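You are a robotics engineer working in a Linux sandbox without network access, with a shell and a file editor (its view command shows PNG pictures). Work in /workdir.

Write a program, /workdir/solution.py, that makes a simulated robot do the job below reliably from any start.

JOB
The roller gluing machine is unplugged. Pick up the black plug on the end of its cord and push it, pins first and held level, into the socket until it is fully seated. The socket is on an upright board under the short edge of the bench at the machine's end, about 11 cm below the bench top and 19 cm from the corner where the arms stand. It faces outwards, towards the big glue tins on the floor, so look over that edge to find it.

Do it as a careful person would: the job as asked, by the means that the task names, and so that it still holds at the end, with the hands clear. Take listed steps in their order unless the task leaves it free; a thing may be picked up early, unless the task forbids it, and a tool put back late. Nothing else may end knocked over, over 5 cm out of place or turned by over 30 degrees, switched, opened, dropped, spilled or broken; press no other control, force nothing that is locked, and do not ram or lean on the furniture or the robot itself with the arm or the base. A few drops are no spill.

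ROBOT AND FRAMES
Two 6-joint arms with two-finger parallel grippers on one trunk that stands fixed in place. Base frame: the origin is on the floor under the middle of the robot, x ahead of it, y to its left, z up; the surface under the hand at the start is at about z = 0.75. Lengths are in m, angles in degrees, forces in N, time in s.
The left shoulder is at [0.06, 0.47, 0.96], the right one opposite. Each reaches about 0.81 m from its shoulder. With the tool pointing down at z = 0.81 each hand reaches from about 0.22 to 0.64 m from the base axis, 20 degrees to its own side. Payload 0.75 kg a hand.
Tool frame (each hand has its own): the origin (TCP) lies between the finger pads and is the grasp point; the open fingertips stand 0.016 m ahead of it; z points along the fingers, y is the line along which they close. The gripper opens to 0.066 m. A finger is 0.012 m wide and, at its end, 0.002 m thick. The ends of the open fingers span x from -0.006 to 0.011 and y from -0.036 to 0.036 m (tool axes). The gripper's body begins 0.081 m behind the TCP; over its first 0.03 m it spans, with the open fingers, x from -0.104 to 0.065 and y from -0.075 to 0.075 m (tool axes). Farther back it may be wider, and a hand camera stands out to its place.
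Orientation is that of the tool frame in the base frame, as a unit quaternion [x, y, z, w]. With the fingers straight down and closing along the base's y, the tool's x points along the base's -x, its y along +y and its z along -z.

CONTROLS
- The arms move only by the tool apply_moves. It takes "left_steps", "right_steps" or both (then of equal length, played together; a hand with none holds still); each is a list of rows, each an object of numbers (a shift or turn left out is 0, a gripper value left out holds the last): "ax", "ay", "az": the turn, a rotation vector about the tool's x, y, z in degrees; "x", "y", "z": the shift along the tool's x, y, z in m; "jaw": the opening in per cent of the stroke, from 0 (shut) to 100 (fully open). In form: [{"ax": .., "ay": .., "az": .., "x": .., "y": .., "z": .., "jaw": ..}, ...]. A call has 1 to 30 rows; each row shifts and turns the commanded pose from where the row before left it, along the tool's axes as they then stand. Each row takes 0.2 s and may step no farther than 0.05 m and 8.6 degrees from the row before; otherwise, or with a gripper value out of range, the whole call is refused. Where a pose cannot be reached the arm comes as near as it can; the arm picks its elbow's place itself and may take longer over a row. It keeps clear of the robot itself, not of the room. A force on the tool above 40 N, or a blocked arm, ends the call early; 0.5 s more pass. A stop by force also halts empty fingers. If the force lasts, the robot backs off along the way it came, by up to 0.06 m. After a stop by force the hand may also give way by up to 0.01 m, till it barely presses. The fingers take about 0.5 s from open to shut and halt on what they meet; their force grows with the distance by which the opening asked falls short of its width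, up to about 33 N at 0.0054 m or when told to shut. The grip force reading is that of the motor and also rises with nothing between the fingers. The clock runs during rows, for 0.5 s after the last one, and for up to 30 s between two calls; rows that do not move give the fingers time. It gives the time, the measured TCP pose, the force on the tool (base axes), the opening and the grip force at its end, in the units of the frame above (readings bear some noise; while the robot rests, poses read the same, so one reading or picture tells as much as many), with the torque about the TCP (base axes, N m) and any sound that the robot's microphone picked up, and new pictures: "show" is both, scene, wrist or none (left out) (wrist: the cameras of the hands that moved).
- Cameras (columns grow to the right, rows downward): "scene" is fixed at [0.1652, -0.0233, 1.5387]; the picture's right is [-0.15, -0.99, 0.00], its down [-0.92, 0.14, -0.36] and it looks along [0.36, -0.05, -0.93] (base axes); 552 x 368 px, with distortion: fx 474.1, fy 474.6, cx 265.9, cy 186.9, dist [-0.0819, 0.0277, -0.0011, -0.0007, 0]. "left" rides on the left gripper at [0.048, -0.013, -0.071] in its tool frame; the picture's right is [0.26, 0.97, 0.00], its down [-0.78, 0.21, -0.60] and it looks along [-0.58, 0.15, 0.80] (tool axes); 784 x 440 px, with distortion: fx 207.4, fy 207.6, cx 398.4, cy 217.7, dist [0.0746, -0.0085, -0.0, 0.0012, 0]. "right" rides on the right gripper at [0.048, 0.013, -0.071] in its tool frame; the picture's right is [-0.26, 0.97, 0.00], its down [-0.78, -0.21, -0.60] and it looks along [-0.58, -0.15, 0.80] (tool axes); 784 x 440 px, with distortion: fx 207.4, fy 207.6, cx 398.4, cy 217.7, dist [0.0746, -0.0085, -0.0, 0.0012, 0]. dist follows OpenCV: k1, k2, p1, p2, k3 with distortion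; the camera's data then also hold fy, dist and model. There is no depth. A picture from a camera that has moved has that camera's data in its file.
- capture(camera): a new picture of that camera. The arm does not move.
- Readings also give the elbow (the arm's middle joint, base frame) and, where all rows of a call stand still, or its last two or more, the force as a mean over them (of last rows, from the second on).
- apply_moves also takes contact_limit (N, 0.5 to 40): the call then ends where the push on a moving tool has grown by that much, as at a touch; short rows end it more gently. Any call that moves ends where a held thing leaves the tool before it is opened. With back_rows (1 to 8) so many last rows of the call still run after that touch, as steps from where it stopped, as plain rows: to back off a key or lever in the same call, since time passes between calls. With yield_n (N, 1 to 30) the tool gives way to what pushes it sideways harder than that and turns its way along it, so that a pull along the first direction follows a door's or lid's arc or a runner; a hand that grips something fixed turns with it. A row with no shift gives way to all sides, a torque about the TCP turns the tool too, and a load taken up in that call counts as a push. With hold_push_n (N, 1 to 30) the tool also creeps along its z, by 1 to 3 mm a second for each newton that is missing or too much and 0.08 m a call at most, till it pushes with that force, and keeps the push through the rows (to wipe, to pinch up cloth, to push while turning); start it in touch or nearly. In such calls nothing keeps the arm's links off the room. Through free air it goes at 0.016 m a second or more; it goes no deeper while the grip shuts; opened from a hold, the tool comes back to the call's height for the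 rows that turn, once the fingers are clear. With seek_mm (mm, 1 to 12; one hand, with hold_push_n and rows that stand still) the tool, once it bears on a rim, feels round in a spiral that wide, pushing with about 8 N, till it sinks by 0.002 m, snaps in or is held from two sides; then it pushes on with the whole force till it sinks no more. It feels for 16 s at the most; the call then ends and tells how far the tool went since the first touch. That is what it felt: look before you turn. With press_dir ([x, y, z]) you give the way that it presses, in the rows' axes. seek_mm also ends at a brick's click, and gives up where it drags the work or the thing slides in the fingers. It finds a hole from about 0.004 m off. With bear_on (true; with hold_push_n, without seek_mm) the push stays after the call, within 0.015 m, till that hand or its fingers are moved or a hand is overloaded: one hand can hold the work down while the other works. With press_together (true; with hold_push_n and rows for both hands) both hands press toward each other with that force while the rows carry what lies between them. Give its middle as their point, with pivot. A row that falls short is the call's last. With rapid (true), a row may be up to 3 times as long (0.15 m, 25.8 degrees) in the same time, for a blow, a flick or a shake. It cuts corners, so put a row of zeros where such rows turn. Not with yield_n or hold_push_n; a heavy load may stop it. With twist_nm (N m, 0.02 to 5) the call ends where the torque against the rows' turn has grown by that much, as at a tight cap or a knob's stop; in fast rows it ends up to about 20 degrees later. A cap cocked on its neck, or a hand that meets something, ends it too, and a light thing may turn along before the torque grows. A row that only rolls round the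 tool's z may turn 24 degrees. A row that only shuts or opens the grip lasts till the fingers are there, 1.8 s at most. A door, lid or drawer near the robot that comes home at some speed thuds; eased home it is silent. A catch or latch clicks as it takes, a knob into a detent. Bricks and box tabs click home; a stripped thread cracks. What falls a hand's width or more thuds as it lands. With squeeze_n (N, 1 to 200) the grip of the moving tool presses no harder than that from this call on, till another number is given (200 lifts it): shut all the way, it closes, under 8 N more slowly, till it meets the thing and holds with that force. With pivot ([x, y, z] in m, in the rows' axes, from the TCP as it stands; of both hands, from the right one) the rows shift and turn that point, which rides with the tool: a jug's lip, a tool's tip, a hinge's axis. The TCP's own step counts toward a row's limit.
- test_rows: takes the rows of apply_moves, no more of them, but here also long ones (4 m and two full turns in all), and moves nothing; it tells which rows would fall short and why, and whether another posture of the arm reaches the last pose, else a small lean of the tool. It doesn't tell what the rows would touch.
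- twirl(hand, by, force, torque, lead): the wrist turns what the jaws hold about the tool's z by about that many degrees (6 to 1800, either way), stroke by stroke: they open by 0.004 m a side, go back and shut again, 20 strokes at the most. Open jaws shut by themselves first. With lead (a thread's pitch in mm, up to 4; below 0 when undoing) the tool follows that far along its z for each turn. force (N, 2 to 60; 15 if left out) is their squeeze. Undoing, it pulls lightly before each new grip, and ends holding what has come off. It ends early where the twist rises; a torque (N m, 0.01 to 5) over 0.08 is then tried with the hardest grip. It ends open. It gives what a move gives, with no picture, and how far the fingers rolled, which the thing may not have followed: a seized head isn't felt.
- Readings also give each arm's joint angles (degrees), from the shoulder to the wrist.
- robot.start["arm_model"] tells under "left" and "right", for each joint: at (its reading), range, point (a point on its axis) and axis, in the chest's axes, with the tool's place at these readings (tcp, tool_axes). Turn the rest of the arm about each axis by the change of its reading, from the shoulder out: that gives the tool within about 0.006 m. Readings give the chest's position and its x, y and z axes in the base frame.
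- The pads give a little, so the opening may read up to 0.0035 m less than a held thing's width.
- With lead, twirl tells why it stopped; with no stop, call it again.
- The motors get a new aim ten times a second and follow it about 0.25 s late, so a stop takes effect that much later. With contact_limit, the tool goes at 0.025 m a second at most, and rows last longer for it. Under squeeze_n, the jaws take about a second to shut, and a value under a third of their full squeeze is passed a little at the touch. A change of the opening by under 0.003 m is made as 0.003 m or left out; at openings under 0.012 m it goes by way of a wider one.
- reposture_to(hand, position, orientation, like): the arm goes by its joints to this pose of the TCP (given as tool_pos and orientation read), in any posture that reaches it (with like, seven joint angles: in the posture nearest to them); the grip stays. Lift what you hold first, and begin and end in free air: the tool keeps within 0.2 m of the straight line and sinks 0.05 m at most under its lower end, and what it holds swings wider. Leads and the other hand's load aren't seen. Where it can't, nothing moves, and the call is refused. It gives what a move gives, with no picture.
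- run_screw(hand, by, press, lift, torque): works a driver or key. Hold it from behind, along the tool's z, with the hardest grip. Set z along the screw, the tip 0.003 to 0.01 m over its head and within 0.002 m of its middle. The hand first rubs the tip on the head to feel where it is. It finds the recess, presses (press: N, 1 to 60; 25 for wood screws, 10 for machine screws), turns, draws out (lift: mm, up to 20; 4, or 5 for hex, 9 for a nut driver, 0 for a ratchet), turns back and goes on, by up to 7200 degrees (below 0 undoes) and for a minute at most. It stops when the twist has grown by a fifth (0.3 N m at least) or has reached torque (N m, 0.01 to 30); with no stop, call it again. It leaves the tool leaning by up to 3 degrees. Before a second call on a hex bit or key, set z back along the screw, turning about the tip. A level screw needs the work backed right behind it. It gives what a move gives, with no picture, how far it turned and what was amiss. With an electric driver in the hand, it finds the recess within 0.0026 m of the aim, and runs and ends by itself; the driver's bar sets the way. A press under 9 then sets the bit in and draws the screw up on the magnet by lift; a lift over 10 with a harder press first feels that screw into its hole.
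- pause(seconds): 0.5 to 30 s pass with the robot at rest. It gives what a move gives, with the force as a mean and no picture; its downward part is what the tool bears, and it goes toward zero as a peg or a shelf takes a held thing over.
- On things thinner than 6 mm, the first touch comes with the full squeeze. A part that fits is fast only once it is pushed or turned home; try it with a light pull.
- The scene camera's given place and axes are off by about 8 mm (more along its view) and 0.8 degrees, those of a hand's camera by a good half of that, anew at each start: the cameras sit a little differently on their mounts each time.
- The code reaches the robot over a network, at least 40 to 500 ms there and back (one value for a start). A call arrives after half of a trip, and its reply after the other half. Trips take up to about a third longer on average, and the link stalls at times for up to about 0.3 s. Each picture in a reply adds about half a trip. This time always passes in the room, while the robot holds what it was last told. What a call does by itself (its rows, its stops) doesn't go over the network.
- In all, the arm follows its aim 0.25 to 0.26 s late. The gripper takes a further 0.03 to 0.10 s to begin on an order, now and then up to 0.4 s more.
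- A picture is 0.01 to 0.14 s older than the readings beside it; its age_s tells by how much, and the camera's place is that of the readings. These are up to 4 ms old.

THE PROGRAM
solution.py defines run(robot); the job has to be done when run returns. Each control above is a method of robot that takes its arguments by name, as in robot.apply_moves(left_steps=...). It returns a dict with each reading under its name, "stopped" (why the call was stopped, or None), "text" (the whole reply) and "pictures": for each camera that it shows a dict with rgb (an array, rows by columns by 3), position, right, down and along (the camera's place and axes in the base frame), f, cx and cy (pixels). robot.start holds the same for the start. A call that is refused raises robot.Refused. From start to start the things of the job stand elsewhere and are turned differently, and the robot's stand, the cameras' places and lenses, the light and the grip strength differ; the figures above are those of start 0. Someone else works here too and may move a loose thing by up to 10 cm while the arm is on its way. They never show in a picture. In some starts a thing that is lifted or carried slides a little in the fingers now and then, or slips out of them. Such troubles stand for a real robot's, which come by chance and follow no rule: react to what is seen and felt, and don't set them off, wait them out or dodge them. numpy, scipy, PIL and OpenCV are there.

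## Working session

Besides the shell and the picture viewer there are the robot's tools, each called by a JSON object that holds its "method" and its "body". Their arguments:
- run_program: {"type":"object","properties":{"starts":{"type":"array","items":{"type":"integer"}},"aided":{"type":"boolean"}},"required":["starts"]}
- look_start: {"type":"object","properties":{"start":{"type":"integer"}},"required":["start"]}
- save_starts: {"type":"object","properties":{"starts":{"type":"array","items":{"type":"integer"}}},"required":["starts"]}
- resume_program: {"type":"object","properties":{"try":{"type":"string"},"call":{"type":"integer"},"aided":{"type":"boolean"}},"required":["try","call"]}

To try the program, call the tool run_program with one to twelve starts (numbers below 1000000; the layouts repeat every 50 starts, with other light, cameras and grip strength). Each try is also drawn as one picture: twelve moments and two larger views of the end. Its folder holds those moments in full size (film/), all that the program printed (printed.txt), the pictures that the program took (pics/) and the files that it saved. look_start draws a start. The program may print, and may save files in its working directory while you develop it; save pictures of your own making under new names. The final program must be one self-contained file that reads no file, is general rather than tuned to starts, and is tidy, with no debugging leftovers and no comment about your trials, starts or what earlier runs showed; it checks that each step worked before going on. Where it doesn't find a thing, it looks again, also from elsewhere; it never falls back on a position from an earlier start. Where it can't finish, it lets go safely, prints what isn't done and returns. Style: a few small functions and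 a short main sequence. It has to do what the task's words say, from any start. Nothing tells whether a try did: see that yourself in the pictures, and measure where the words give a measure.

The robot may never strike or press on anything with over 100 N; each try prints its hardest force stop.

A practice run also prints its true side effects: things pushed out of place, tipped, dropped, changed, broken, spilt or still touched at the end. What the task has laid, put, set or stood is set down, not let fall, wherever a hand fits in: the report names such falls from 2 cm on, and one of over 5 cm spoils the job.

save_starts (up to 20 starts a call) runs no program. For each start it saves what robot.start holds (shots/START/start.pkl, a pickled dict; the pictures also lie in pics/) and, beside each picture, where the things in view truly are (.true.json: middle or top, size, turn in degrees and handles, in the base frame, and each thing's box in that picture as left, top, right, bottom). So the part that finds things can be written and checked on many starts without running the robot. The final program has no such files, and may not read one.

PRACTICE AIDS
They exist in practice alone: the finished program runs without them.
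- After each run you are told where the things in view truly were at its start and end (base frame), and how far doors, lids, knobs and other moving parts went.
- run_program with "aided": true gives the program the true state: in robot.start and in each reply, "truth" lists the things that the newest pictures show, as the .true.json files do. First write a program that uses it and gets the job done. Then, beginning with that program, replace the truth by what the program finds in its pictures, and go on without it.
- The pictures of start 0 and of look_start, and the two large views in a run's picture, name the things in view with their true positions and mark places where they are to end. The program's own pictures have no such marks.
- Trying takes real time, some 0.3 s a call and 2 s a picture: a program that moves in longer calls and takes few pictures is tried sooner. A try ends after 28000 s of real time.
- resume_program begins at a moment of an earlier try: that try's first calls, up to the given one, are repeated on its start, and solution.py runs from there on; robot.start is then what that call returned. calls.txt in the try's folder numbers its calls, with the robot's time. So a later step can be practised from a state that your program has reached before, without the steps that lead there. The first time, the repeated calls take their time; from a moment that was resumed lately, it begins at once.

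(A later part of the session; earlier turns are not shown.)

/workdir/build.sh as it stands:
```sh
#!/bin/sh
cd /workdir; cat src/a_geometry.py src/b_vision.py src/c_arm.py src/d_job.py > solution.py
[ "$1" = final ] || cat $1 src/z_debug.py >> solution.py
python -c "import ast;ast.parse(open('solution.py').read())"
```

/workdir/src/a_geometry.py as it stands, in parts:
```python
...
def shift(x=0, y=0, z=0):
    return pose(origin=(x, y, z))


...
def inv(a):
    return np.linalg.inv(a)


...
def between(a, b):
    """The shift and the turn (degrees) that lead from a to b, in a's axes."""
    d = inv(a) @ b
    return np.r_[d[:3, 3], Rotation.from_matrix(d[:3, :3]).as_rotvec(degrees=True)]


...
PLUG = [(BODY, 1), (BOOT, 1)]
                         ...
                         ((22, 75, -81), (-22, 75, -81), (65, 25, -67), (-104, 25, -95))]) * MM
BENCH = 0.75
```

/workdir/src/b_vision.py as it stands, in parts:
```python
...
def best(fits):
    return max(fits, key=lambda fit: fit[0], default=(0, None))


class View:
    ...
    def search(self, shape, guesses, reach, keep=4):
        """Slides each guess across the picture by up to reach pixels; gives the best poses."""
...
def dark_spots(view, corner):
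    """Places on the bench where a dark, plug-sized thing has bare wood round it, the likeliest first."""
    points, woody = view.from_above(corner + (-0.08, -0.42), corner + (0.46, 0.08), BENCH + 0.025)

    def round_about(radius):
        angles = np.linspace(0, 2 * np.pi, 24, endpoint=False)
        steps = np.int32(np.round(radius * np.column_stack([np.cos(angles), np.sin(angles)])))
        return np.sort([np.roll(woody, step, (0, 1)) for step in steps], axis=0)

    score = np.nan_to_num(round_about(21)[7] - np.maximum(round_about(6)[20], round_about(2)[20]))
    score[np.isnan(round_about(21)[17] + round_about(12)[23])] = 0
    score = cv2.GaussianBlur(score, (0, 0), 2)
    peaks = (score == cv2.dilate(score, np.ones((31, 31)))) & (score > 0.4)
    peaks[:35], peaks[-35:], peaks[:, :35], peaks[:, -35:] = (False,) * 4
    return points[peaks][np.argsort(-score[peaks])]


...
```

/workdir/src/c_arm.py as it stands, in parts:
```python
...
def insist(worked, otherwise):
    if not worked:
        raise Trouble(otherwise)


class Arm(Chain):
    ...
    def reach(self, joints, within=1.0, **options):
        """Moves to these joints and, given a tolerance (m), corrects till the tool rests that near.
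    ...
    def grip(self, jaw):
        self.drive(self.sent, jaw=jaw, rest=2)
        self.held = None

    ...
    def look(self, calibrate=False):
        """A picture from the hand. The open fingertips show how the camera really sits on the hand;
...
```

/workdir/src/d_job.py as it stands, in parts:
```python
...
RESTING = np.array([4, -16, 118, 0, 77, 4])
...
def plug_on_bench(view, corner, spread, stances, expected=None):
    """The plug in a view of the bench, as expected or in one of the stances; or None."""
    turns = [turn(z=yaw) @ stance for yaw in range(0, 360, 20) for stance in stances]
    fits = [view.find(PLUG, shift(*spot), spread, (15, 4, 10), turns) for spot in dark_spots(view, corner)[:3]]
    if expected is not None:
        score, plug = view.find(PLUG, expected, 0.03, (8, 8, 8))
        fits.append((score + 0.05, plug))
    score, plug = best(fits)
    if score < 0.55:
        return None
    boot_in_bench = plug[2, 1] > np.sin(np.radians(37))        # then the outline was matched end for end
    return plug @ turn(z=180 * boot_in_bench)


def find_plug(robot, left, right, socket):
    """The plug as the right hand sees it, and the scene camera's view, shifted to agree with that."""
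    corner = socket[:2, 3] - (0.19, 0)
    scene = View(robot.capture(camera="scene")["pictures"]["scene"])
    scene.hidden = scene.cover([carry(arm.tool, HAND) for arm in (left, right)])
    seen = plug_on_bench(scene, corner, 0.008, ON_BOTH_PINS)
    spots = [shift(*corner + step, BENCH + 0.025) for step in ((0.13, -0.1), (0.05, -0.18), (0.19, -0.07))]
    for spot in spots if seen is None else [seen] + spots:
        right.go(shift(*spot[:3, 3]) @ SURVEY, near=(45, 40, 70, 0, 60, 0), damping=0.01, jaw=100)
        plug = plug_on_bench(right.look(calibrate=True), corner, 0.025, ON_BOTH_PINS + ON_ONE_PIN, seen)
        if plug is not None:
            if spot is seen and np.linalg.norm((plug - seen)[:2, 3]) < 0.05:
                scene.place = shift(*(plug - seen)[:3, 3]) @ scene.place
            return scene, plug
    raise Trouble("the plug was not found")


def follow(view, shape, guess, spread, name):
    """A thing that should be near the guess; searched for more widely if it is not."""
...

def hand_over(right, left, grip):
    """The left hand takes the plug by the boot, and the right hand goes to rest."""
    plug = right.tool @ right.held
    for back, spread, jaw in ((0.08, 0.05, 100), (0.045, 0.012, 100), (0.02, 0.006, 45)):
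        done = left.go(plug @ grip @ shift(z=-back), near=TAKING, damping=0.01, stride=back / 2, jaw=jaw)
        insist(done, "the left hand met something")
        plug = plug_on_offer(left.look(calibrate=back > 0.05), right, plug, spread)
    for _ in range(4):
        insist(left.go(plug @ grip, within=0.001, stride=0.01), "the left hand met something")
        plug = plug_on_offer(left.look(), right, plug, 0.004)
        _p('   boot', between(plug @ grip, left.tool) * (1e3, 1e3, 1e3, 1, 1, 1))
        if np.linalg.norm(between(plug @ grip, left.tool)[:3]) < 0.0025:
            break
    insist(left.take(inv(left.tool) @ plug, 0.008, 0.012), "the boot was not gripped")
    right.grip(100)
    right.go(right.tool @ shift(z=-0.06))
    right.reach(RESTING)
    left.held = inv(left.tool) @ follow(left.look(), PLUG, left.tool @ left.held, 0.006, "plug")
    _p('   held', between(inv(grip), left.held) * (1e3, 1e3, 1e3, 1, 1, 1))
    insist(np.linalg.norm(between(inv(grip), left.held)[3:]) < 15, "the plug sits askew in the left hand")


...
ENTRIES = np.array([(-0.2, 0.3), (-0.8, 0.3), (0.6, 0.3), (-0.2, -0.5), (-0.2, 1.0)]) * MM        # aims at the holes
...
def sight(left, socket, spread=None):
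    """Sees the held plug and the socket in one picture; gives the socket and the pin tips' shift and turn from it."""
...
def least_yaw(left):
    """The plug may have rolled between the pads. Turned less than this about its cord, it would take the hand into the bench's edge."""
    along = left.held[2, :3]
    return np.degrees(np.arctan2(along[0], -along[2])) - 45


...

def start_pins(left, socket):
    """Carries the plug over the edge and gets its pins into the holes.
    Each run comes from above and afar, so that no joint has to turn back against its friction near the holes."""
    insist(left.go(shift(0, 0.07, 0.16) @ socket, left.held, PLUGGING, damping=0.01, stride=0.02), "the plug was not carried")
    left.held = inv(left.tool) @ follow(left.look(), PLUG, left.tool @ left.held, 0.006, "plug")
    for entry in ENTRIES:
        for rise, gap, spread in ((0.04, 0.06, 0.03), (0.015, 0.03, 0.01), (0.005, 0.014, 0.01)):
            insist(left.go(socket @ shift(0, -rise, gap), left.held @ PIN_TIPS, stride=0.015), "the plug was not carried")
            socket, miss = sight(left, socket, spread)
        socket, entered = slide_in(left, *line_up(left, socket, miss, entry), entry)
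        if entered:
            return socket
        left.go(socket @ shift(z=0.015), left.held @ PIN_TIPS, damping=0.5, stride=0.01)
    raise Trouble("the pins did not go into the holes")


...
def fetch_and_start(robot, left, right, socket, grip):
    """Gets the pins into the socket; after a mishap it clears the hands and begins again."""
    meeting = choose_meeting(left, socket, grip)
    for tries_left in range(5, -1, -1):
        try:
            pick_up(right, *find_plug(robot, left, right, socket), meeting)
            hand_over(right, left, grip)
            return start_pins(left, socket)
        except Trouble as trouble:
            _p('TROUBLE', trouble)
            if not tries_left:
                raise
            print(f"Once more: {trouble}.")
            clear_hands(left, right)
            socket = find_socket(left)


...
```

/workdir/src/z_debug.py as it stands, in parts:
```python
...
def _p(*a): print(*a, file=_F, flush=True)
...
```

```bash
cd /workdir && cat src/z_debug.py && grep -n -v "^call\|^ *[0-9]* apply" runs/039_start79/debug.txt | cut -c1-170 | head -90; ls runs/039_start79; ls dev
```

```text
# ======== DEBUG (not part of the final program)
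import pickle, sys, time, traceback
np.set_printoptions(precision=1, suppress=True, linewidth=220)
_F = open('debug.txt', 'w')
def _p(*a): print(*a, file=_F, flush=True)
LOG = []; STATE = dict(calls=0, truth={}, n=0, t=0)
def _ypr(T): return np.round(Rotation.from_matrix(T[:3,:3]).as_euler('ZXY',degrees=True),1)
def _tr():
    t = STATE['truth'].get('roller gluing machine plug')
    return '' if t is None else f"T{np.round(np.array(t['centre'])*1000)} y{t['yaw']} t{t['tilt']}"
def _depth():
    t, s = STATE['truth'].get('roller gluing machine plug'), STATE['truth'].get('socket')
    return '' if not (t and s) else f"T{(t['centre'][1]-s['centre'][1])*1000-33:.0f}/{t['tilt']}"
def _checkpoint(arm, *more):
    pickle.dump(dict(call=STATE['calls'], arm={k: v for k, v in vars(arm).items() if k not in ('robot', 'reply')}, more=more), open(f"ckpt{STATE['calls']}.pkl", 'wb'))
class _Spy:
    def __init__(s, robot):
        s._r = robot; s.start = robot.start; s.Refused = robot.Refused; s._see(robot.start)
    def _see(s, r):
        STATE['t'] = r.get('time_s') or STATE['t']
        for t in r.get('truth') or []: STATE['truth'][t['name']] = t
    def __getattr__(s, name):
        def f(**k):
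            r = getattr(s._r, name)(**k); STATE['calls'] += 1; s._see(r); STATE['reply'] = r
            if r['stopped'] or 'out of reach' in r['text'] or r.get('heard'):
                _p('  !!', STATE['calls'], _who(), r['stopped'], r.get('heard'), [l[:150] for l in r['text'].split('\n') if 'reach' in l])
            return r
        return f
def _who():
    return '>'.join(f.name for f in traceback.extract_stack() if f.filename == traceback.extract_stack()[-1].filename and f.name not in ('run','_run','f','_who','_find','_drive','_look','<listcomp>','<genexpr>'))
_find0, _drive0, _look0, _run = View.find, Arm.drive, Arm.look, run
def _find(self, shape, guess, *a, **k):
    t0 = time.process_time(); score, at = _find0(self, shape, guess, *a, **k)
    name = 'socket' if shape[0][0] is SOCKET[0][0] else 'plug' if shape[0][0] is BODY else 'tips'
    d = between(guess, at) * ([1000] * 3 + [1] * 3)
    _p(f"c{STATE['calls']} t{STATE['t']:.0f} #{len(LOG)} {_who()} {name} {score:.2f} at {at[:3,3]*1000} {_ypr(at)} d {d} ({time.process_time()-t0:.1f}s)", _tr() if name == 'plug' else '')
    LOG.append(dict(name=name, who=_who(), picture=self._pic, place=self.place.copy(), hidden=np.packbits(self.hidden > 0), shape=shape, guess=guess, args=(a, k), at=at, score=score, call=STATE['calls'], truth=dict(STATE['truth']), reply={k: v for k, v in STATE['reply'].items() if k != 'pictures'}))
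    return score, at
_init0 = View.__init__
def _init(self, picture, *a): _init0(self, picture, *a); self._pic = picture
def _drive(self, aims, **k):
    ok = _drive0(self, aims, **k); r = self.reply
    if k.get("show") is None: _p(f"  c{STATE['calls']} {_who()} {self.side} p{self.tool[:3,3]*1000} q{self.joints} lag{self.sent-self.joints} w{self.width*1000:.1f} F{np.array(r.get(self.side+'_mean force') or r[self.side+'_force'])}", k or '')
    return ok
View.find, Arm.drive, View.__init__ = _find, _drive, _init
def run(robot):
    try: _run(_Spy(robot))
    except Exception: _p(traceback.format_exc()); print(traceback.format_exc()[-300:])
    pickle.dump(LOG, open('log.pkl', 'wb'))
1:  c1 reach>lead_to right p[ 331.5 -450.2 1008.7] q[  3.8 -17.2 118.    0.5  76.6   3.9] lag[-0.1 -1.   0.5 -0.5 -0.3  0.1] w66.0 F[14.1  1.5  5.1] 
2:  c2 find_socket>go>reach>lead_to left p[452.  166.  745.5] q[15.7 57.3 93.1 87.3 69.4 66.7] lag[-0.7  0.5  0.8 -0.3 -0.8 -0.2] w66.0 F[ 3.3 -2.   3.6] {'jaw': 100}
3:c3 t8 #0 find_socket>look tips 0.90 at [451.7 159.  743.1] [  95.4   33.  -112.9] d [ 0.5 -0.2  7.3 -0.1 -0.   0.2] (0.3s) 
4:c3 t8 #1 find_socket>best socket 0.87 at [552.2 -33.6 647.3] [150.4 -88.1 147. ] d [ 0.3 -0.7  1.1 -1.6 -3.4  1. ] (0.1s) 
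5:c3 t8 #2 find_socket>best socket 0.87 at [552.2 -33.7 647.4] [151.3 -88.2 147.8] d [ 1.4  5.3 -9.8 -1.5 -3.5  0.9] (0.1s) 
6:c3 t8 #3 find_socket>best socket 0.87 at [552.4 -34.9 646.6] [146.6 -88.5 142.9] d [-2.6 -6.6 10.1 -1.2 -3.7  0.9] (0.1s) 
7:c4 t8 #4 fetch_and_start>find_plug>plug_on_bench plug 0.69 at [ 544.7 -233.   776. ] [115.7 -37.1   9.9] d [ -1.5   0.7   1.  -32.6 -30.8 107.5] (0.1s) T[ 557. -243.  7
8:  c5 fetch_and_start>find_plug>go>reach>lead_to right p[ 490.7 -285.7  887.8] q[ 19.6  17.7 102.7  12.5  42.5 -33.1] lag[ 0.2  0.8 -0.6  0.  -0.7 -0.3] w66.0 F[-15.4  -
9:c6 t13 #5 fetch_and_start>find_plug>look tips 0.92 at [ 490.3 -284.9  886.9] [ 44.7   0.  160.2] d [ 0.5  1.3 -0.3  0.1 -0.1 -0.1] (0.4s) 
10:c6 t13 #6 fetch_and_start>find_plug>plug_on_bench plug 0.72 at [ 558.5 -241.9  778.8] [115.    6.9   0.8] d [  4.3   3.8   3.8   3.5   7.4 114.9] (1.5s) T[ 557. -243. 
11:c6 t13 #7 fetch_and_start>find_plug>plug_on_bench plug 0.61 at [ 562.8 -238.7  771.9] [113.2 -35.8  10.5] d [-10.8  -8.5 -13.6   1.6   2.1  -1.7] (0.1s) T[ 557. -243. 
12:grip [0.  9.4 9.4] [ 0.  -0.5 -0.9] [24.8 37.2 92.  -1.5 27.6  0.7] [  28.7   40.8   78.3   33.2   65.7 -106.6] True
13:  c7 fetch_and_start>pick_up>reach>lead_to right p[ 570.6 -235.   903.7] q[24.8 25.2 92.3 -0.5 27.8 -0.2] lag[ 0.2  0.7 -0.6 -1.  -0.7  0.9] w66.0 F[-15.2  -8.3   0.9]
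14:  c8 fetch_and_start>pick_up>hover>go>reach>lead_to right p[ 549.3 -245.   839.7] q[24.9 31.3 91.3 -1.1 34.1  0.5] lag[ 0.1  0.9 -0.9 -0.2  0.3 -0.1] w66.0 F[-17.6  -8
15:c9 t20 #8 fetch_and_start>pick_up>hover>look tips 0.92 at [ 548.3 -244.2  838.5] [ 25.   -0.7 156.8] d [ 0.5  1.   0.1  0.1 -0.1 -0.1] (0.3s) 
16:c9 t20 #9 fetch_and_start>pick_up>hover>follow plug 0.84 at [ 558.3 -240.9  780.6] [115.5   7.9   0.6] d [ 1.  -0.   1.8  1.  -0.2  0.5] (0.2s) T[ 557. -243.  771.] y1
17:  c10 fetch_and_start>pick_up>hover>go>reach>lead_to right p[ 549.7 -242.   810.2] q[24.9 35.2 90.7  0.  32.  -1.1] lag[ 0.1  0.7 -0.6 -0.7 -0.5  0.7] w66.0 F[-17.3  -
18:c11 t23 #10 fetch_and_start>pick_up>hover>look tips 0.92 at [ 549.1 -241.   809.5] [ 26.   -0.5 157.8] d [ 0.5  1.   0.3  0.1 -0.1 -0. ] (0.3s) 
19:c11 t23 #11 fetch_and_start>pick_up>hover>follow plug 0.81 at [ 557.9 -240.5  780.9] [115.5   8.4   0.6] d [ 0.5  0.2  0.2  0.4 -0.  -0. ] (0.1s) T[ 557. -243.  771.] 
20:  c12 fetch_and_start>pick_up>go>reach>lead_to right p[ 550.5 -242.7  790.8] q[24.9 37.6 90.5 -0.6 30.2 -0.4] lag[-0.4  0.7 -0.6  0.1 -0.3 -0.1] w66.0 F[-14.5  -6.9   
21:  c13 fetch_and_start>pick_up>take>grip right p[ 551.4 -242.1  790.6] q[24.8 37.7 90.3  0.4 30.2 -1.2] lag[-0.2  0.5 -0.3 -0.9 -0.3  0.7] w35.0 F[-13.9  -5.6   3.9] {'
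22:  c14 fetch_and_start>pick_up>go>reach>lead_to right p[ 549.3 -242.4  824.6] q[24.8 33.9 89.3  0.7 35.7 -1.6] lag[-0.2 -2.3 -0.5 -0.3 -0.1  0.5] w35.0 F[ -2.5   0.5 -1
23:  c15 fetch_and_start>pick_up>reach>lead_to right p[ 462.5 -137.6  879.8] q[  28.7   35.1   78.2   32.7   65.6 -106.2] lag[ 0.2  0.4 -0.4  0.5  0.2 -0.4] w36.7 F[-19.3
24:  c16 fetch_and_start>pick_up>reach>lead_to right p[ 451.3 -142.8  830. ] q[  28.7   40.5   78.6   33.    65.7 -106.4] lag[ 0.2  0.8  0.2  0.2  0.2 -0.2] w36.7 F[4.8 2
25:  c17 fetch_and_start>hand_over>go>reach>lead_to left p[436.8 -31.2 872.2] q[ 40.3  45.3  74.8  72.6  46.6 129.7] lag[ 0.1 -1.8 -0.5 -0.7 -0.6  0.6] w66.0 F[ 0.3 -0.6 
26:c18 t36 #12 fetch_and_start>hand_over>look tips 0.90 at [437.9 -37.9 869.2] [ 119.3   42.  -135.7] d [ 0.9 -0.4  7.1 -0.1 -0.   0.2] (0.3s) 
27:c18 t36 #13 fetch_and_start>hand_over>plug_on_offer plug 0.75 at [ 460.2 -130.   820.2] [-160.7   24.3   -0.3] d [-14.2   2.7  -0.4  23.9  -2.4 -10.5] (1.6s) T[ 453. -
28:  c19 fetch_and_start>hand_over>go>reach>lead_to left p[463.  -48.3 818.9] q[36.7 65.8 58.  94.  61.6 97. ] lag[-0.3  0.4  0.1  0.3  0.3 -0.7] w66.0 F[-17.5  12.    8.
29:c20 t41 #14 fetch_and_start>hand_over>plug_on_offer plug 0.69 at [ 463.8 -128.7  821. ] [-157.2   32.6    4.3] d [-3.8  0.3  0.7  8.2  6.3  3.4] (0.2s) T[ 453. -137.  
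30:  c21 fetch_and_start>hand_over>go>reach>lead_to left p[454.7 -75.6 805.2] q[ 40.5  68.1  60.  108.3  57.   80.2] lag[-0.   0.3  1.2  0.6 -0.  -0.9] w30.0 F[ 3.6 -1.3 
31:c22 t44 #15 fetch_and_start>hand_over>plug_on_offer plug 0.72 at [ 465.3 -125.2  819.4] [-155.3   34.1    6.7] d [-2.7 -3.1 -0.1  1.4  3.3  1.7] (0.2s) T[ 453. -137.  
32:  c23 fetch_and_start>hand_over>go>reach>lead_to left p[453.6 -92.2 802.5] q[ 42.7  69.1  59.1 113.6  53.4  75.4] lag[-0.1  0.6 -0.   0.2  0.1 -0.4] w30.0 F[-13.8  15.
33:  c24 fetch_and_start>hand_over>go>reach>lead_to left p[454.5 -90.7 801.1] q[ 42.5  69.3  59.1 113.7  53.6  75.5] lag[-0.3  0.5  0.8  0.1  0.5 -0.5] w30.0 F[ 1.7 -3.4 
34:  c25 fetch_and_start>hand_over>go>reach>lead_to left p[454.4 -90.5 800.8] q[ 42.5  69.3  59.1 113.7  53.7  75.4] lag[-0.3  0.5  0.8  0.   0.5 -0.4] w30.0 F[ 2.3 -3.7 
35:  c26 fetch_and_start>hand_over>go>reach>lead_to left p[453.7 -90.1 800.8] q[ 42.5  69.2  59.4 113.9  53.9  75.2] lag[-0.3  0.6  0.5 -0.1  0.4 -0.2] w30.0 F[ 3.8 -4.2 
36:c27 t49 #16 fetch_and_start>hand_over>plug_on_offer plug 0.69 at [ 465.1 -124.2  818.7] [-155.    34.     7.3] d [-0.3 -1.2 -0.1 -0.1  0.8  0.2] (0.2s) T[ 453. -137.  
37:   boot [ 0.7 -0.4  0.2 -0.7 -0.2 -0.8]
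38:  c28 fetch_and_start>hand_over>take>grip left p[452.9 -90.  800.4] q[ 42.5  69.2  59.4 113.8  54.   75. ] lag[-0.3  0.6  0.5 -0.   0.3 -0. ] w9.9 F[-2.2  1.4  4.8] {'
39:  c29 fetch_and_start>hand_over>grip right p[ 451.1 -143.1  828.6] q[  28.6   40.7   78.6   33.1   65.7 -106.7] lag[0.3 0.7 0.2 0.1 0.2 0.1] w65.7 F[5.1 2.2 0.3] {'jaw
40:  c30 fetch_and_start>hand_over>go>reach>lead_to right p[ 468.6 -169.9  880. ] q[  25.    36.7   75.2   31.2   73.6 -105.4] lag[-0.1 -2.3  0.1 -0.  -0.1 -0. ] w65.7 F[
41:  c31 fetch_and_start>hand_over>reach>lead_to right p[ 330.5 -450.3 1006.9] q[  3.7 -17.1 118.2   0.6  76.7   3.6] lag[ 0.  -1.1  0.2 -0.6  0.3  0.4] w65.7 F[14.6  1.7
42:c32 t60 #17 fetch_and_start>hand_over>follow plug 0.76 at [ 466.3 -123.9  816.7] [-156.    32.9    6.5] d [-0.6  0.1 -1.6 -1.  -1.2 -0.9] (0.1s) T[ 454. -137.  801.] y
43:   held [-1.4 -0.9 -1.8 -1.  -0.2 -0.7]
44:  c33 fetch_and_start>start_pins>go>reach>lead_to left p[548.9  46.  841.4] q[ 39.3  43.4  78.   22.8  14.3 -24.2] lag[-0.1 -2.2  0.4 -2.1 -0.4  1.6] w9.4 F[ 18.2 -13.
45:c34 t67 #18 fetch_and_start>start_pins>follow plug 0.40 at [544.3  46.5 808. ] [127.4 -84.1 123.6] d [-6.1 -6.   7.  -1.9 -0.2  3.1] (0.1s) T[531.  41. 803.] y1.0 t65
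46:c34 t67 #19 fetch_and_start>start_pins>follow plug 0.85 at [536.5  54.3 809.3] [ 49.  -45.5  56.3] d [-13.4  -7.3  15.2  29.6   9.6  32.9] (0.8s) T[531.  41. 803.] y1.
47:  c35 fetch_and_start>start_pins>go>reach>lead_to left p[541.5  64.  719.9] q[ 43.   69.5  84.6  10.6 -58.9  -4. ] lag[-0.1  0.5  0.9 -0.5 -1.  -0.2] w9.2 F[ 3.8 -3.5 
48:   pads 0.62 [-0.1  0.4  0.3  3.3  0.2  5.1]
49:c36 t73 #20 fetch_and_start>start_pins>sight>plug_in_fingers plug 0.65 at [546.9  58.2 685.6] [ 59.8 -80.8  61. ] d [-0.8  0.3  0.6  2.8  5.3  2.5] (0.1s) T[536.  35. 
50:c36 t73 #21 fetch_and_start>start_pins>sight>follow socket 0.86 at [543.7 -29.1 642.7] [141.2 -87.9 137.1] d [-8.2  4.6  5.2 -0.1 -0.6  0.5] (0.2s) 
51:   tips [  5.4 -42.6  55.1   5.8   5.    6.4] T54/84
52:  c37 fetch_and_start>start_pins>go>reach>lead_to left p[540.8  34.  697.1] q[ 46.6  69.5  78.   22.1 -41.8 -12. ] lag[ 0.   0.4 -0.2  0.3  0.1 -0.5] w9.2 F[-10.7  11.
53:   pads 0.7 [-0.  -0.   0.5  0.5  0.1  0.9]
54:c38 t76 #22 fetch_and_start>start_pins>sight>plug_in_fingers plug 0.73 at [540.3  32.1 661.9] [ 59.  -67.7  58.9] d [-0.4  0.4  0.2  1.5  1.1  1.2] (0.1s) T[532.  10. 
55:c38 t76 #23 fetch_and_start>start_pins>sight>follow socket 0.78 at [540.2 -29.  641.9] [136.9 -87.6 133.8] d [-3.4  0.9  0.4 -0.1  0.9  0.3] (0.2s) 
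56:   tips [  0.7 -15.3  30.1  12.6   2.3  16.2] T29/77
57:  c39 fetch_and_start>start_pins>go>reach>lead_to left p[544.   15.8 689.5] q[ 47.   69.5  72.6  26.4 -29.6 -16.8] lag[ 0.   0.4 -0.4  0.3  0.1 -0.9] w9.2 F[-11.8  11.
58:   pads 0.83 [-0.1 -0.1 -0.   0.9 -0.2  0.7]
59:c40 t78 #24 fetch_and_start>start_pins>sight>plug_in_fingers plug 0.85 at [539.1  16.  655.2] [ 58.7 -60.7  61. ] d [-0.8 -0.   0.2  0.6  1.   0.8] (0.1s) T[531.  -4. 
60:c40 t78 #25 fetch_and_start>start_pins>sight>follow socket 0.76 at [538.7 -30.3 641.7] [147.4 -86.9 143.9] d [-1.6  0.3 -1.2 -0.9 -0.3  0.1] (0.1s) 
61:   tips [-1.3 -6.7 16.  17.8  4.5 23.2] T15/74
62:  c41 fetch_and_start>start_pins>line_up>go>reach>lead_to left p[548.1   4.5 688.9] q[ 45.6  69.6  69.2  18.2 -21.4 -15.7] lag[-0.2  0.4 -0.1 -0.4  0.1 -0.3] w9.2 F[-1
63:   pads 0.84 [-0.   0.1 -0.   0.3 -0.   0.1]
64:c42 t81 #26 fetch_and_start>start_pins>line_up>sight>plug_in_fingers plug 0.84 at [542.1   8.4 654.1] [ 48.5 -56.6  56. ] d [-0.  -0.1 -0.1  0.2 -0.1  0.3] (0.1s) T[53
65:   track 0.75 [-0.4 -0.5 -0.9  0.  -0.   0.1]
66:   tips [-1.9 -2.8 10.9 23.8 10.  24.2] T9/70
67:  c43 fetch_and_start>start_pins>line_up>go>reach>lead_to left p[547.7   1.2 689.2] q[ 45.7  69.6  68.4  18.6 -20.  -16.6] lag[ 0.1  0.3 -0.1  0.6 -0.  -0.8] w9.2 F[-1
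68:   pads 0.85 [-0.   0.  -0.   0.   0.  -0.1]
69:c44 t83 #27 fetch_and_start>start_pins>line_up>sight>plug_in_fingers plug 0.85 at [541.7   5.5 654.7] [ 48.  -56.   55.8] d [ 0.1 -0.  -0.1  0.1 -0.2  0.1] (0.1s) T[53
70:   track 0.7 [-0.1  0.1 -0.5  0.  -0.  -0. ]
71:   tips [-2.7 -3.2  8.5 24.3 10.2 24.5] T6/69
72:  c45 fetch_and_start>start_pins>line_up>go>reach>lead_to left p[547.4  -0.9 690.2] q[ 45.9  69.6  68.   19.7 -19.3 -17.4] lag[ 0.1  0.4 -0.2  0.5 -0.1 -0.9] w9.2 F[-1
73:   pads 0.84 [-0.  -0.1  0.  -0.1  0.1  0.1]
74:c46 t85 #28 fetch_and_start>start_pins>line_up>sight>plug_in_fingers plug 0.84 at [541.    2.7 656.3] [ 48.5 -55.9  56.4] d [-0.   0.   0.   0.   0.1 -0.2] (0.1s) T[53
75:   track 0.72 [-0.6  0.1 -0.1  0.  -0.   0.1]
76:   tips [-2.9 -4.7  5.8 24.3 10.1 24.8] T3/69
77:  c47 fetch_and_start>start_pins>line_up>go>reach>lead_to left p[548.5  -3.  692.2] q[ 46.   69.6  67.3  20.9 -18.8 -18.4] lag[-0.   0.3  0.1 -0.1  0.1 -0.4] w9.2 F[-1
78:   pads 0.85 [-0. -0. -0. -0.  0. -0.]
79:c48 t87 #29 fetch_and_start>start_pins>line_up>sight>plug_in_fingers plug 0.85 at [542.1   1.5 657.8] [ 48.3 -56.1  56.4] d [-0.1 -0.   0.1  0.   0.2 -0.1] (0.1s) T[53
80:   track 0.73 [-0.2  0.1 -0.2  0.   0.   0. ]
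81:   tips [-1.6 -6.2  4.6 24.2 10.1 24.5] T2/69
82:  c49 fetch_and_start>start_pins>line_up>go>reach>lead_to left p[546.9  -4.6 691.1] q[ 46.2  69.7  67.1  21.5 -18.1 -19.1] lag[-0.   0.3  0.3 -0.3 -0.3  0. ] w9.2 F[-1
83:   pads 0.85 [-0.  -0.1  0.  -0.1  0.   0.1]
84:c50 t90 #30 fetch_and_start>start_pins>line_up>sight>plug_in_fingers plug 0.85 at [540.3   0.4 656.4] [ 48.1 -55.5  56.5] d [-0.   0.   0.  -0.   0.2 -0.1] (0.1s) T[53
85:   track 0.73 [-0.   0.1  0.1  0.  -0.  -0. ]
86:   tips [-3.8 -4.8  3.6 24.6 10.5 25. ] T1/69
87:  c51 fetch_and_start>start_pins>line_up>go>reach>lead_to left p[546.5  -5.  691. ] q[ 46.1  69.7  67.1  20.3 -18.1 -17.9] lag[ 0.1  0.3  0.8  1.1 -0.8 -1.6] w9.2 F[ 4
88:   pads 0.85 [-0. -0. -0. -0.  0. -0.]
89:c52 t92 #31 fetch_and_start>start_pins>line_up>sight>plug_in_fingers plug 0.85 at [539.8  -0.3 656.5] [ 48.2 -55.7  56.5] d [-0.  0.  0. -0.  0. -0.] (0.1s) T[531. -19
90:   track 0.72 [ 0.1  0.   0.   0.  -0.  -0. ]
calls.txt
debug.txt
film.png
printed.txt
solution.py
arm.py
base.py
brief.sh
calib2.py
clear.py
crop.py
depth.py
e10.py
e11.py
e12.py
e13.py
e2.py
e3.py
e4.py
e5.py
e6.py
e7.py
e8.py
e9.py
edge.py
edge2.py
edge3.py
entries.py
far.py
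geom.py
grips.py
grips2.py
hand.py
hsearch.py
insp2.py
kin.py
lags.py
meet.py
meet2.py
mont.py
mounts.pkl
offer.py
push.sh
reach.py
reach2.py
reach3.py
release.py
shapefit.py
show.py
socktrack.py
spots.py
stiff.py
survey.py
survey2.py
sweep.py
takes.py
tipshow.py
tools.py
track.py
zoom.py
```

```bash
cd /workdir && cat dev/entries.py && cat > /tmp/w14.py <<'E'
import glob,re,numpy as np
rows=[]
for f in sorted(glob.glob('runs/03[2-9]_*/debug.txt')):
    L=open(f).read().split('\n')
    k=0
    for i,l in enumerate(L):
        if 'start_pins>sight>follow socket' in l and L[i+1].startswith('   tips'):
            v=np.array([float(x) for x in re.search(r'\[(.*?)\]',L[i+1]).group(1).split()])
            if v[2]<21: rows.append((f.split('/')[1],v))
a=np.array([r[1] for r in rows])
print(len(a)); e=np.hypot(a[:,3],a[:,5]); print(np.percentile(e,[50,80,90,95]), np.percentile(np.abs(a[:,4]),[50,80,90,95]))
for (n,v),x in zip(rows,e):
    if x>5 or abs(v[4])>6: print(n,v)
print('after carry')
for f in sorted(glob.glob('runs/03[0-9]_*/debug.txt')):
    L=[l for l in open(f) if 'start_pins>follow plug' in l]
    for l in L:
        s=float(re.search(r'plug (\d\.\d+)',l).group(1)); d=np.array([float(x) for x in re.search(r' d \[(.*?)\]',l).group(1).split()])
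        if np.linalg.norm(d[3:])>7 or s<0.65: print(f.split('/')[1],s,d)
E
python /tmp/w14.py
```

```text
import sys,re,glob,numpy as np
for n in sys.argv[1:]:
  for d in sorted(glob.glob(f'runs/{n}_start*')):
    try: L=open(d+'/debug.txt').read().split('\n')
    except: continue
    out=[];last=''
    for l in L:
        if 'slide_in' in l or 'line_up' in l: last='s'
        elif 'start_pins' in l: last='b'; out+=['/'] if out and out[-1]!='/' else []
        elif 'bring_to' in l: last='b'
        elif 'press_home' in l: last='p'
        m=re.match(r'   tips \[(.*)\]',l)
        if m and last=='s':
            v=np.array(m.group(1).split(),float); out.append(f'({v[0]:.1f},{v[1]:.1f},{v[2]:.1f}|{np.linalg.norm(v[3:]):.0f}'+(' '+l.split(']')[1].strip() if v[2]<1 else '')+')')
        if l.startswith('   force'): out.append('F'+l.split()[1])
        if 'TROUBLE' in l: out.append('TROUBLE')
    print(d[5:],len(out),' '.join(out[:int(__import__("os").environ.get("N",36))]))
103
[ 0.85440037  2.31903611  4.76896728 28.60810798] [0.5  1.   2.8  4.68]
033_start29 [ 0.2 -6.2 14.4  9.8 -5.2  1.2]
034_start29 [ -1.3 -13.4  12.9  29.  -12.6   9.2]
034_start29 [ -1.8 -10.5  13.4  31.5 -13.5   9.9]
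036_start29 [ 1.4 -5.5 14.   5.  -3.9 -0.6]
036_start29 [ 0.5 -5.7 14.   7.4 -4.7  0.5]
039_start29 [-4.  -1.8 15.   4.4  1.2  2.9]
039_start79 [-1.3 -6.7 16.  17.8  4.5 23.2]
039_start79 [ 1.2 -7.  17.6 17.2  3.7 22.9]
039_start79 [ 2.3 -8.1 18.2 16.8  4.  22.8]
039_start79 [  4.2 -11.3  15.2  17.6   5.1  23.9]
039_start79 [-0.2 -9.3 15.8 16.2  8.8 27.4]
after carry
031_start59 0.8 [  1.4  -0.1  -2.8  -0.8 -12.1   1.1]
032_start26 0.8 [-1.3  0.9  0.1  2.  -5.7  4.8]
033_start5 0.81 [-3.   0.9  4.2  6.  -9.1  3.7]
036_start29 0.8 [-0.9  0.1  0.4  1.8 -8.3  2.6]
037_start129 0.86 [-1.9  0.4  1.8  3.5 -7.2  4.5]
037_start29 0.82 [ 0.5  0.4 -1.6 -2.   9.  -0.9]
037_start79 0.86 [-0.6  0.4 -0.  -0.   8.3  0.4]
039_start129 0.82 [-0.2  0.2  0.1  0.8 -6.7  2.9]
039_start79 0.4 [-6.1 -6.   7.  -1.9 -0.2  3.1]
039_start79 0.85 [-13.4  -7.3  15.2  29.6   9.6  32.9]
```

```bash
cd /workdir && cp -r src src_039 && python - <<'E'
p='src/d_job.py'; s=open(p).read()
def rep(a,b):
    global s
    assert s.count(a)==1,(a,s.count(a)); s=s.replace(a,b)
rep("""    score, plug = best(fits)
    if score < 0.55:""","""    score, plug = best((score - ((at[2, 3] - LYING) / 0.06) ** 2, at) for score, at in fits)
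    if score < 0.55:""")
rep("spots = [shift(*corner + step, BENCH + 0.025)","spots = [shift(*corner + step, LYING)")
rep('''def hand_over(right, left, grip):''','''def check_hold(left, grip, degrees):
    """Sees how the plug sits in the left hand, which has to be within so many degrees of the grip."""
    left.held = inv(left.tool) @ follow(left.look(), PLUG, left.tool @ left.held, 0.006, "plug")
    _p('   held', between(inv(grip), left.held) * (1e3, 1e3, 1e3, 1, 1, 1))
    insist(np.linalg.norm(between(inv(grip), left.held)[3:]) < degrees, "the plug sits askew in the left hand")


def hand_over(right, left, grip):''')
rep('''    right.reach(RESTING)
    left.held = inv(left.tool) @ follow(left.look(), PLUG, left.tool @ left.held, 0.006, "plug")
    _p('   held', between(inv(grip), left.held) * (1e3, 1e3, 1e3, 1, 1, 1))
    insist(np.linalg.norm(between(inv(grip), left.held)[3:]) < 15, "the plug sits askew in the left hand")
''','''    right.reach(RESTING)
    check_hold(left, grip, 15)
''')
rep('def start_pins(left, socket):','def start_pins(left, socket, grip):')
rep('''    left.held = inv(left.tool) @ follow(left.look(), PLUG, left.tool @ left.held, 0.006, "plug")
    for entry in ENTRIES:''','''    check_hold(left, grip, 22)
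    for entry in ENTRIES:''')
rep('''            socket, miss = sight(left, socket, spread)
        socket, entered''','''            socket, miss = sight(left, socket, spread)
        insist(np.linalg.norm(miss[3:]) < 12, "the plug cannot be held square to the socket")
        socket, entered''')
rep('return start_pins(left, socket)','return start_pins(left, socket, grip)')
rep('''    """The plug may have rolled between the pads. Turned less than this about its cord, it would take the hand into the bench's edge."""''',
'''    """The plug may have rolled between the pads.
    Turned less than this about its cord, it would take the hand into the bench's edge."""''')
open(p,'w').write(s)
p='src/a_geometry.py'; s=open(p).read()
rep("BENCH = 0.75\n","BENCH = 0.75\nLYING = BENCH + 0.025        # the height of the plug's middle on the bench\n")
open(p,'w').write(s)
p='src/b_vision.py'; s=open(p).read()
rep("BENCH + 0.025)","LYING)")
open(p,'w').write(s)
E
./build.sh && cat summ.py dev/brief.sh dev/push.sh
```

```text
import pickle, json, numpy as np, cv2
for s in range(30):
    d=pickle.load(open(f'shots/{s}/start.pkl','rb'))
    th={}
    for c in ['scene','left','right']:
        for t in json.load(open(f'shots/{s}/pics/000_{c}.true.json'))['things']: th[t['name']]=t
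    p=th['roller gluing machine plug']; k=th.get('socket',{})
    print(s,'plug',p['centre'],p['size'],p['yaw'],p['tilt'],p['foot_top_z'],'| sock',k.get('centre'),k.get('yaw'),k.get('tilt'),'| L',d['left_tool_pos'],'R',d['right_tool_pos'], np.round(d['pictures']['scene']['position'],3))
ims=[cv2.imread(f'shots/{s}/pics/000_scene.png') for s in range(30)]
for j in range(3):
    rows=[np.hstack([cv2.resize(i,(552,368)) for i in ims[j*9+r*3:j*9+r*3+3]]) for r in range(3)]
    cv2.imwrite(f'/tmp/sc{j}.png',np.vstack(rows))
#!/bin/sh
# arm lines, tips and stops from a given step on, one line a call
for d in runs/$1*; do echo "== $d"
sed -n "/$2/,/${3:-NOTHING}/p" $d/debug.txt | python -c "
import sys,re
out=''
for l in sys.stdin:
    l=re.sub(r' +',' ',l.strip()).replace('[ ','[').replace(' ]',']')
    m=re.match(r'c\d+ t\d+ #(\d+) \S+ (\w+) ([\d.]+) .*s\) ?(.*)',l)
    if m: out+=f' {m[2][0]}{m[3][1:]}'+(f'#{m[1]} {m[4]}' if m[2]=='plug' and '$V' else ''); continue
    m=re.match(r'(c\d+) (\w+)\S*?(\w*) (left|right) p(\[.*?\]) q(\[.*?\]) lag(\[.*?\]) w(\S+) F(\[.*?\])',l)
    if m: out+=f'\n{m[1]} {m[2][:6]} {m[3]} q{m[6]} '+(f'L{m[7]} ' if '$L' else '')+f'w{m[8]} F'+str([round(float(x)) for x in m[9][1:-1].split()]).replace(',',''); continue
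    out+=(' ' if l[:4] in ('tips','fing','forc') else '\n')+l[:150]
print(out)
"; done
for d in runs/$1_start*; do echo == $d; grep -E "^   (finger|spot|tips 0)|TROUBLE|!!|push>press" $d/debug.txt | sed 's/press_home>push>//; s/{.rest.: 2}//; s/lag.*F\[/F[/' | awk '/finger/{f=$0; next} /press left/{print substr(f,4,42), $0; next} {print}' | cut -c1-150; done
```

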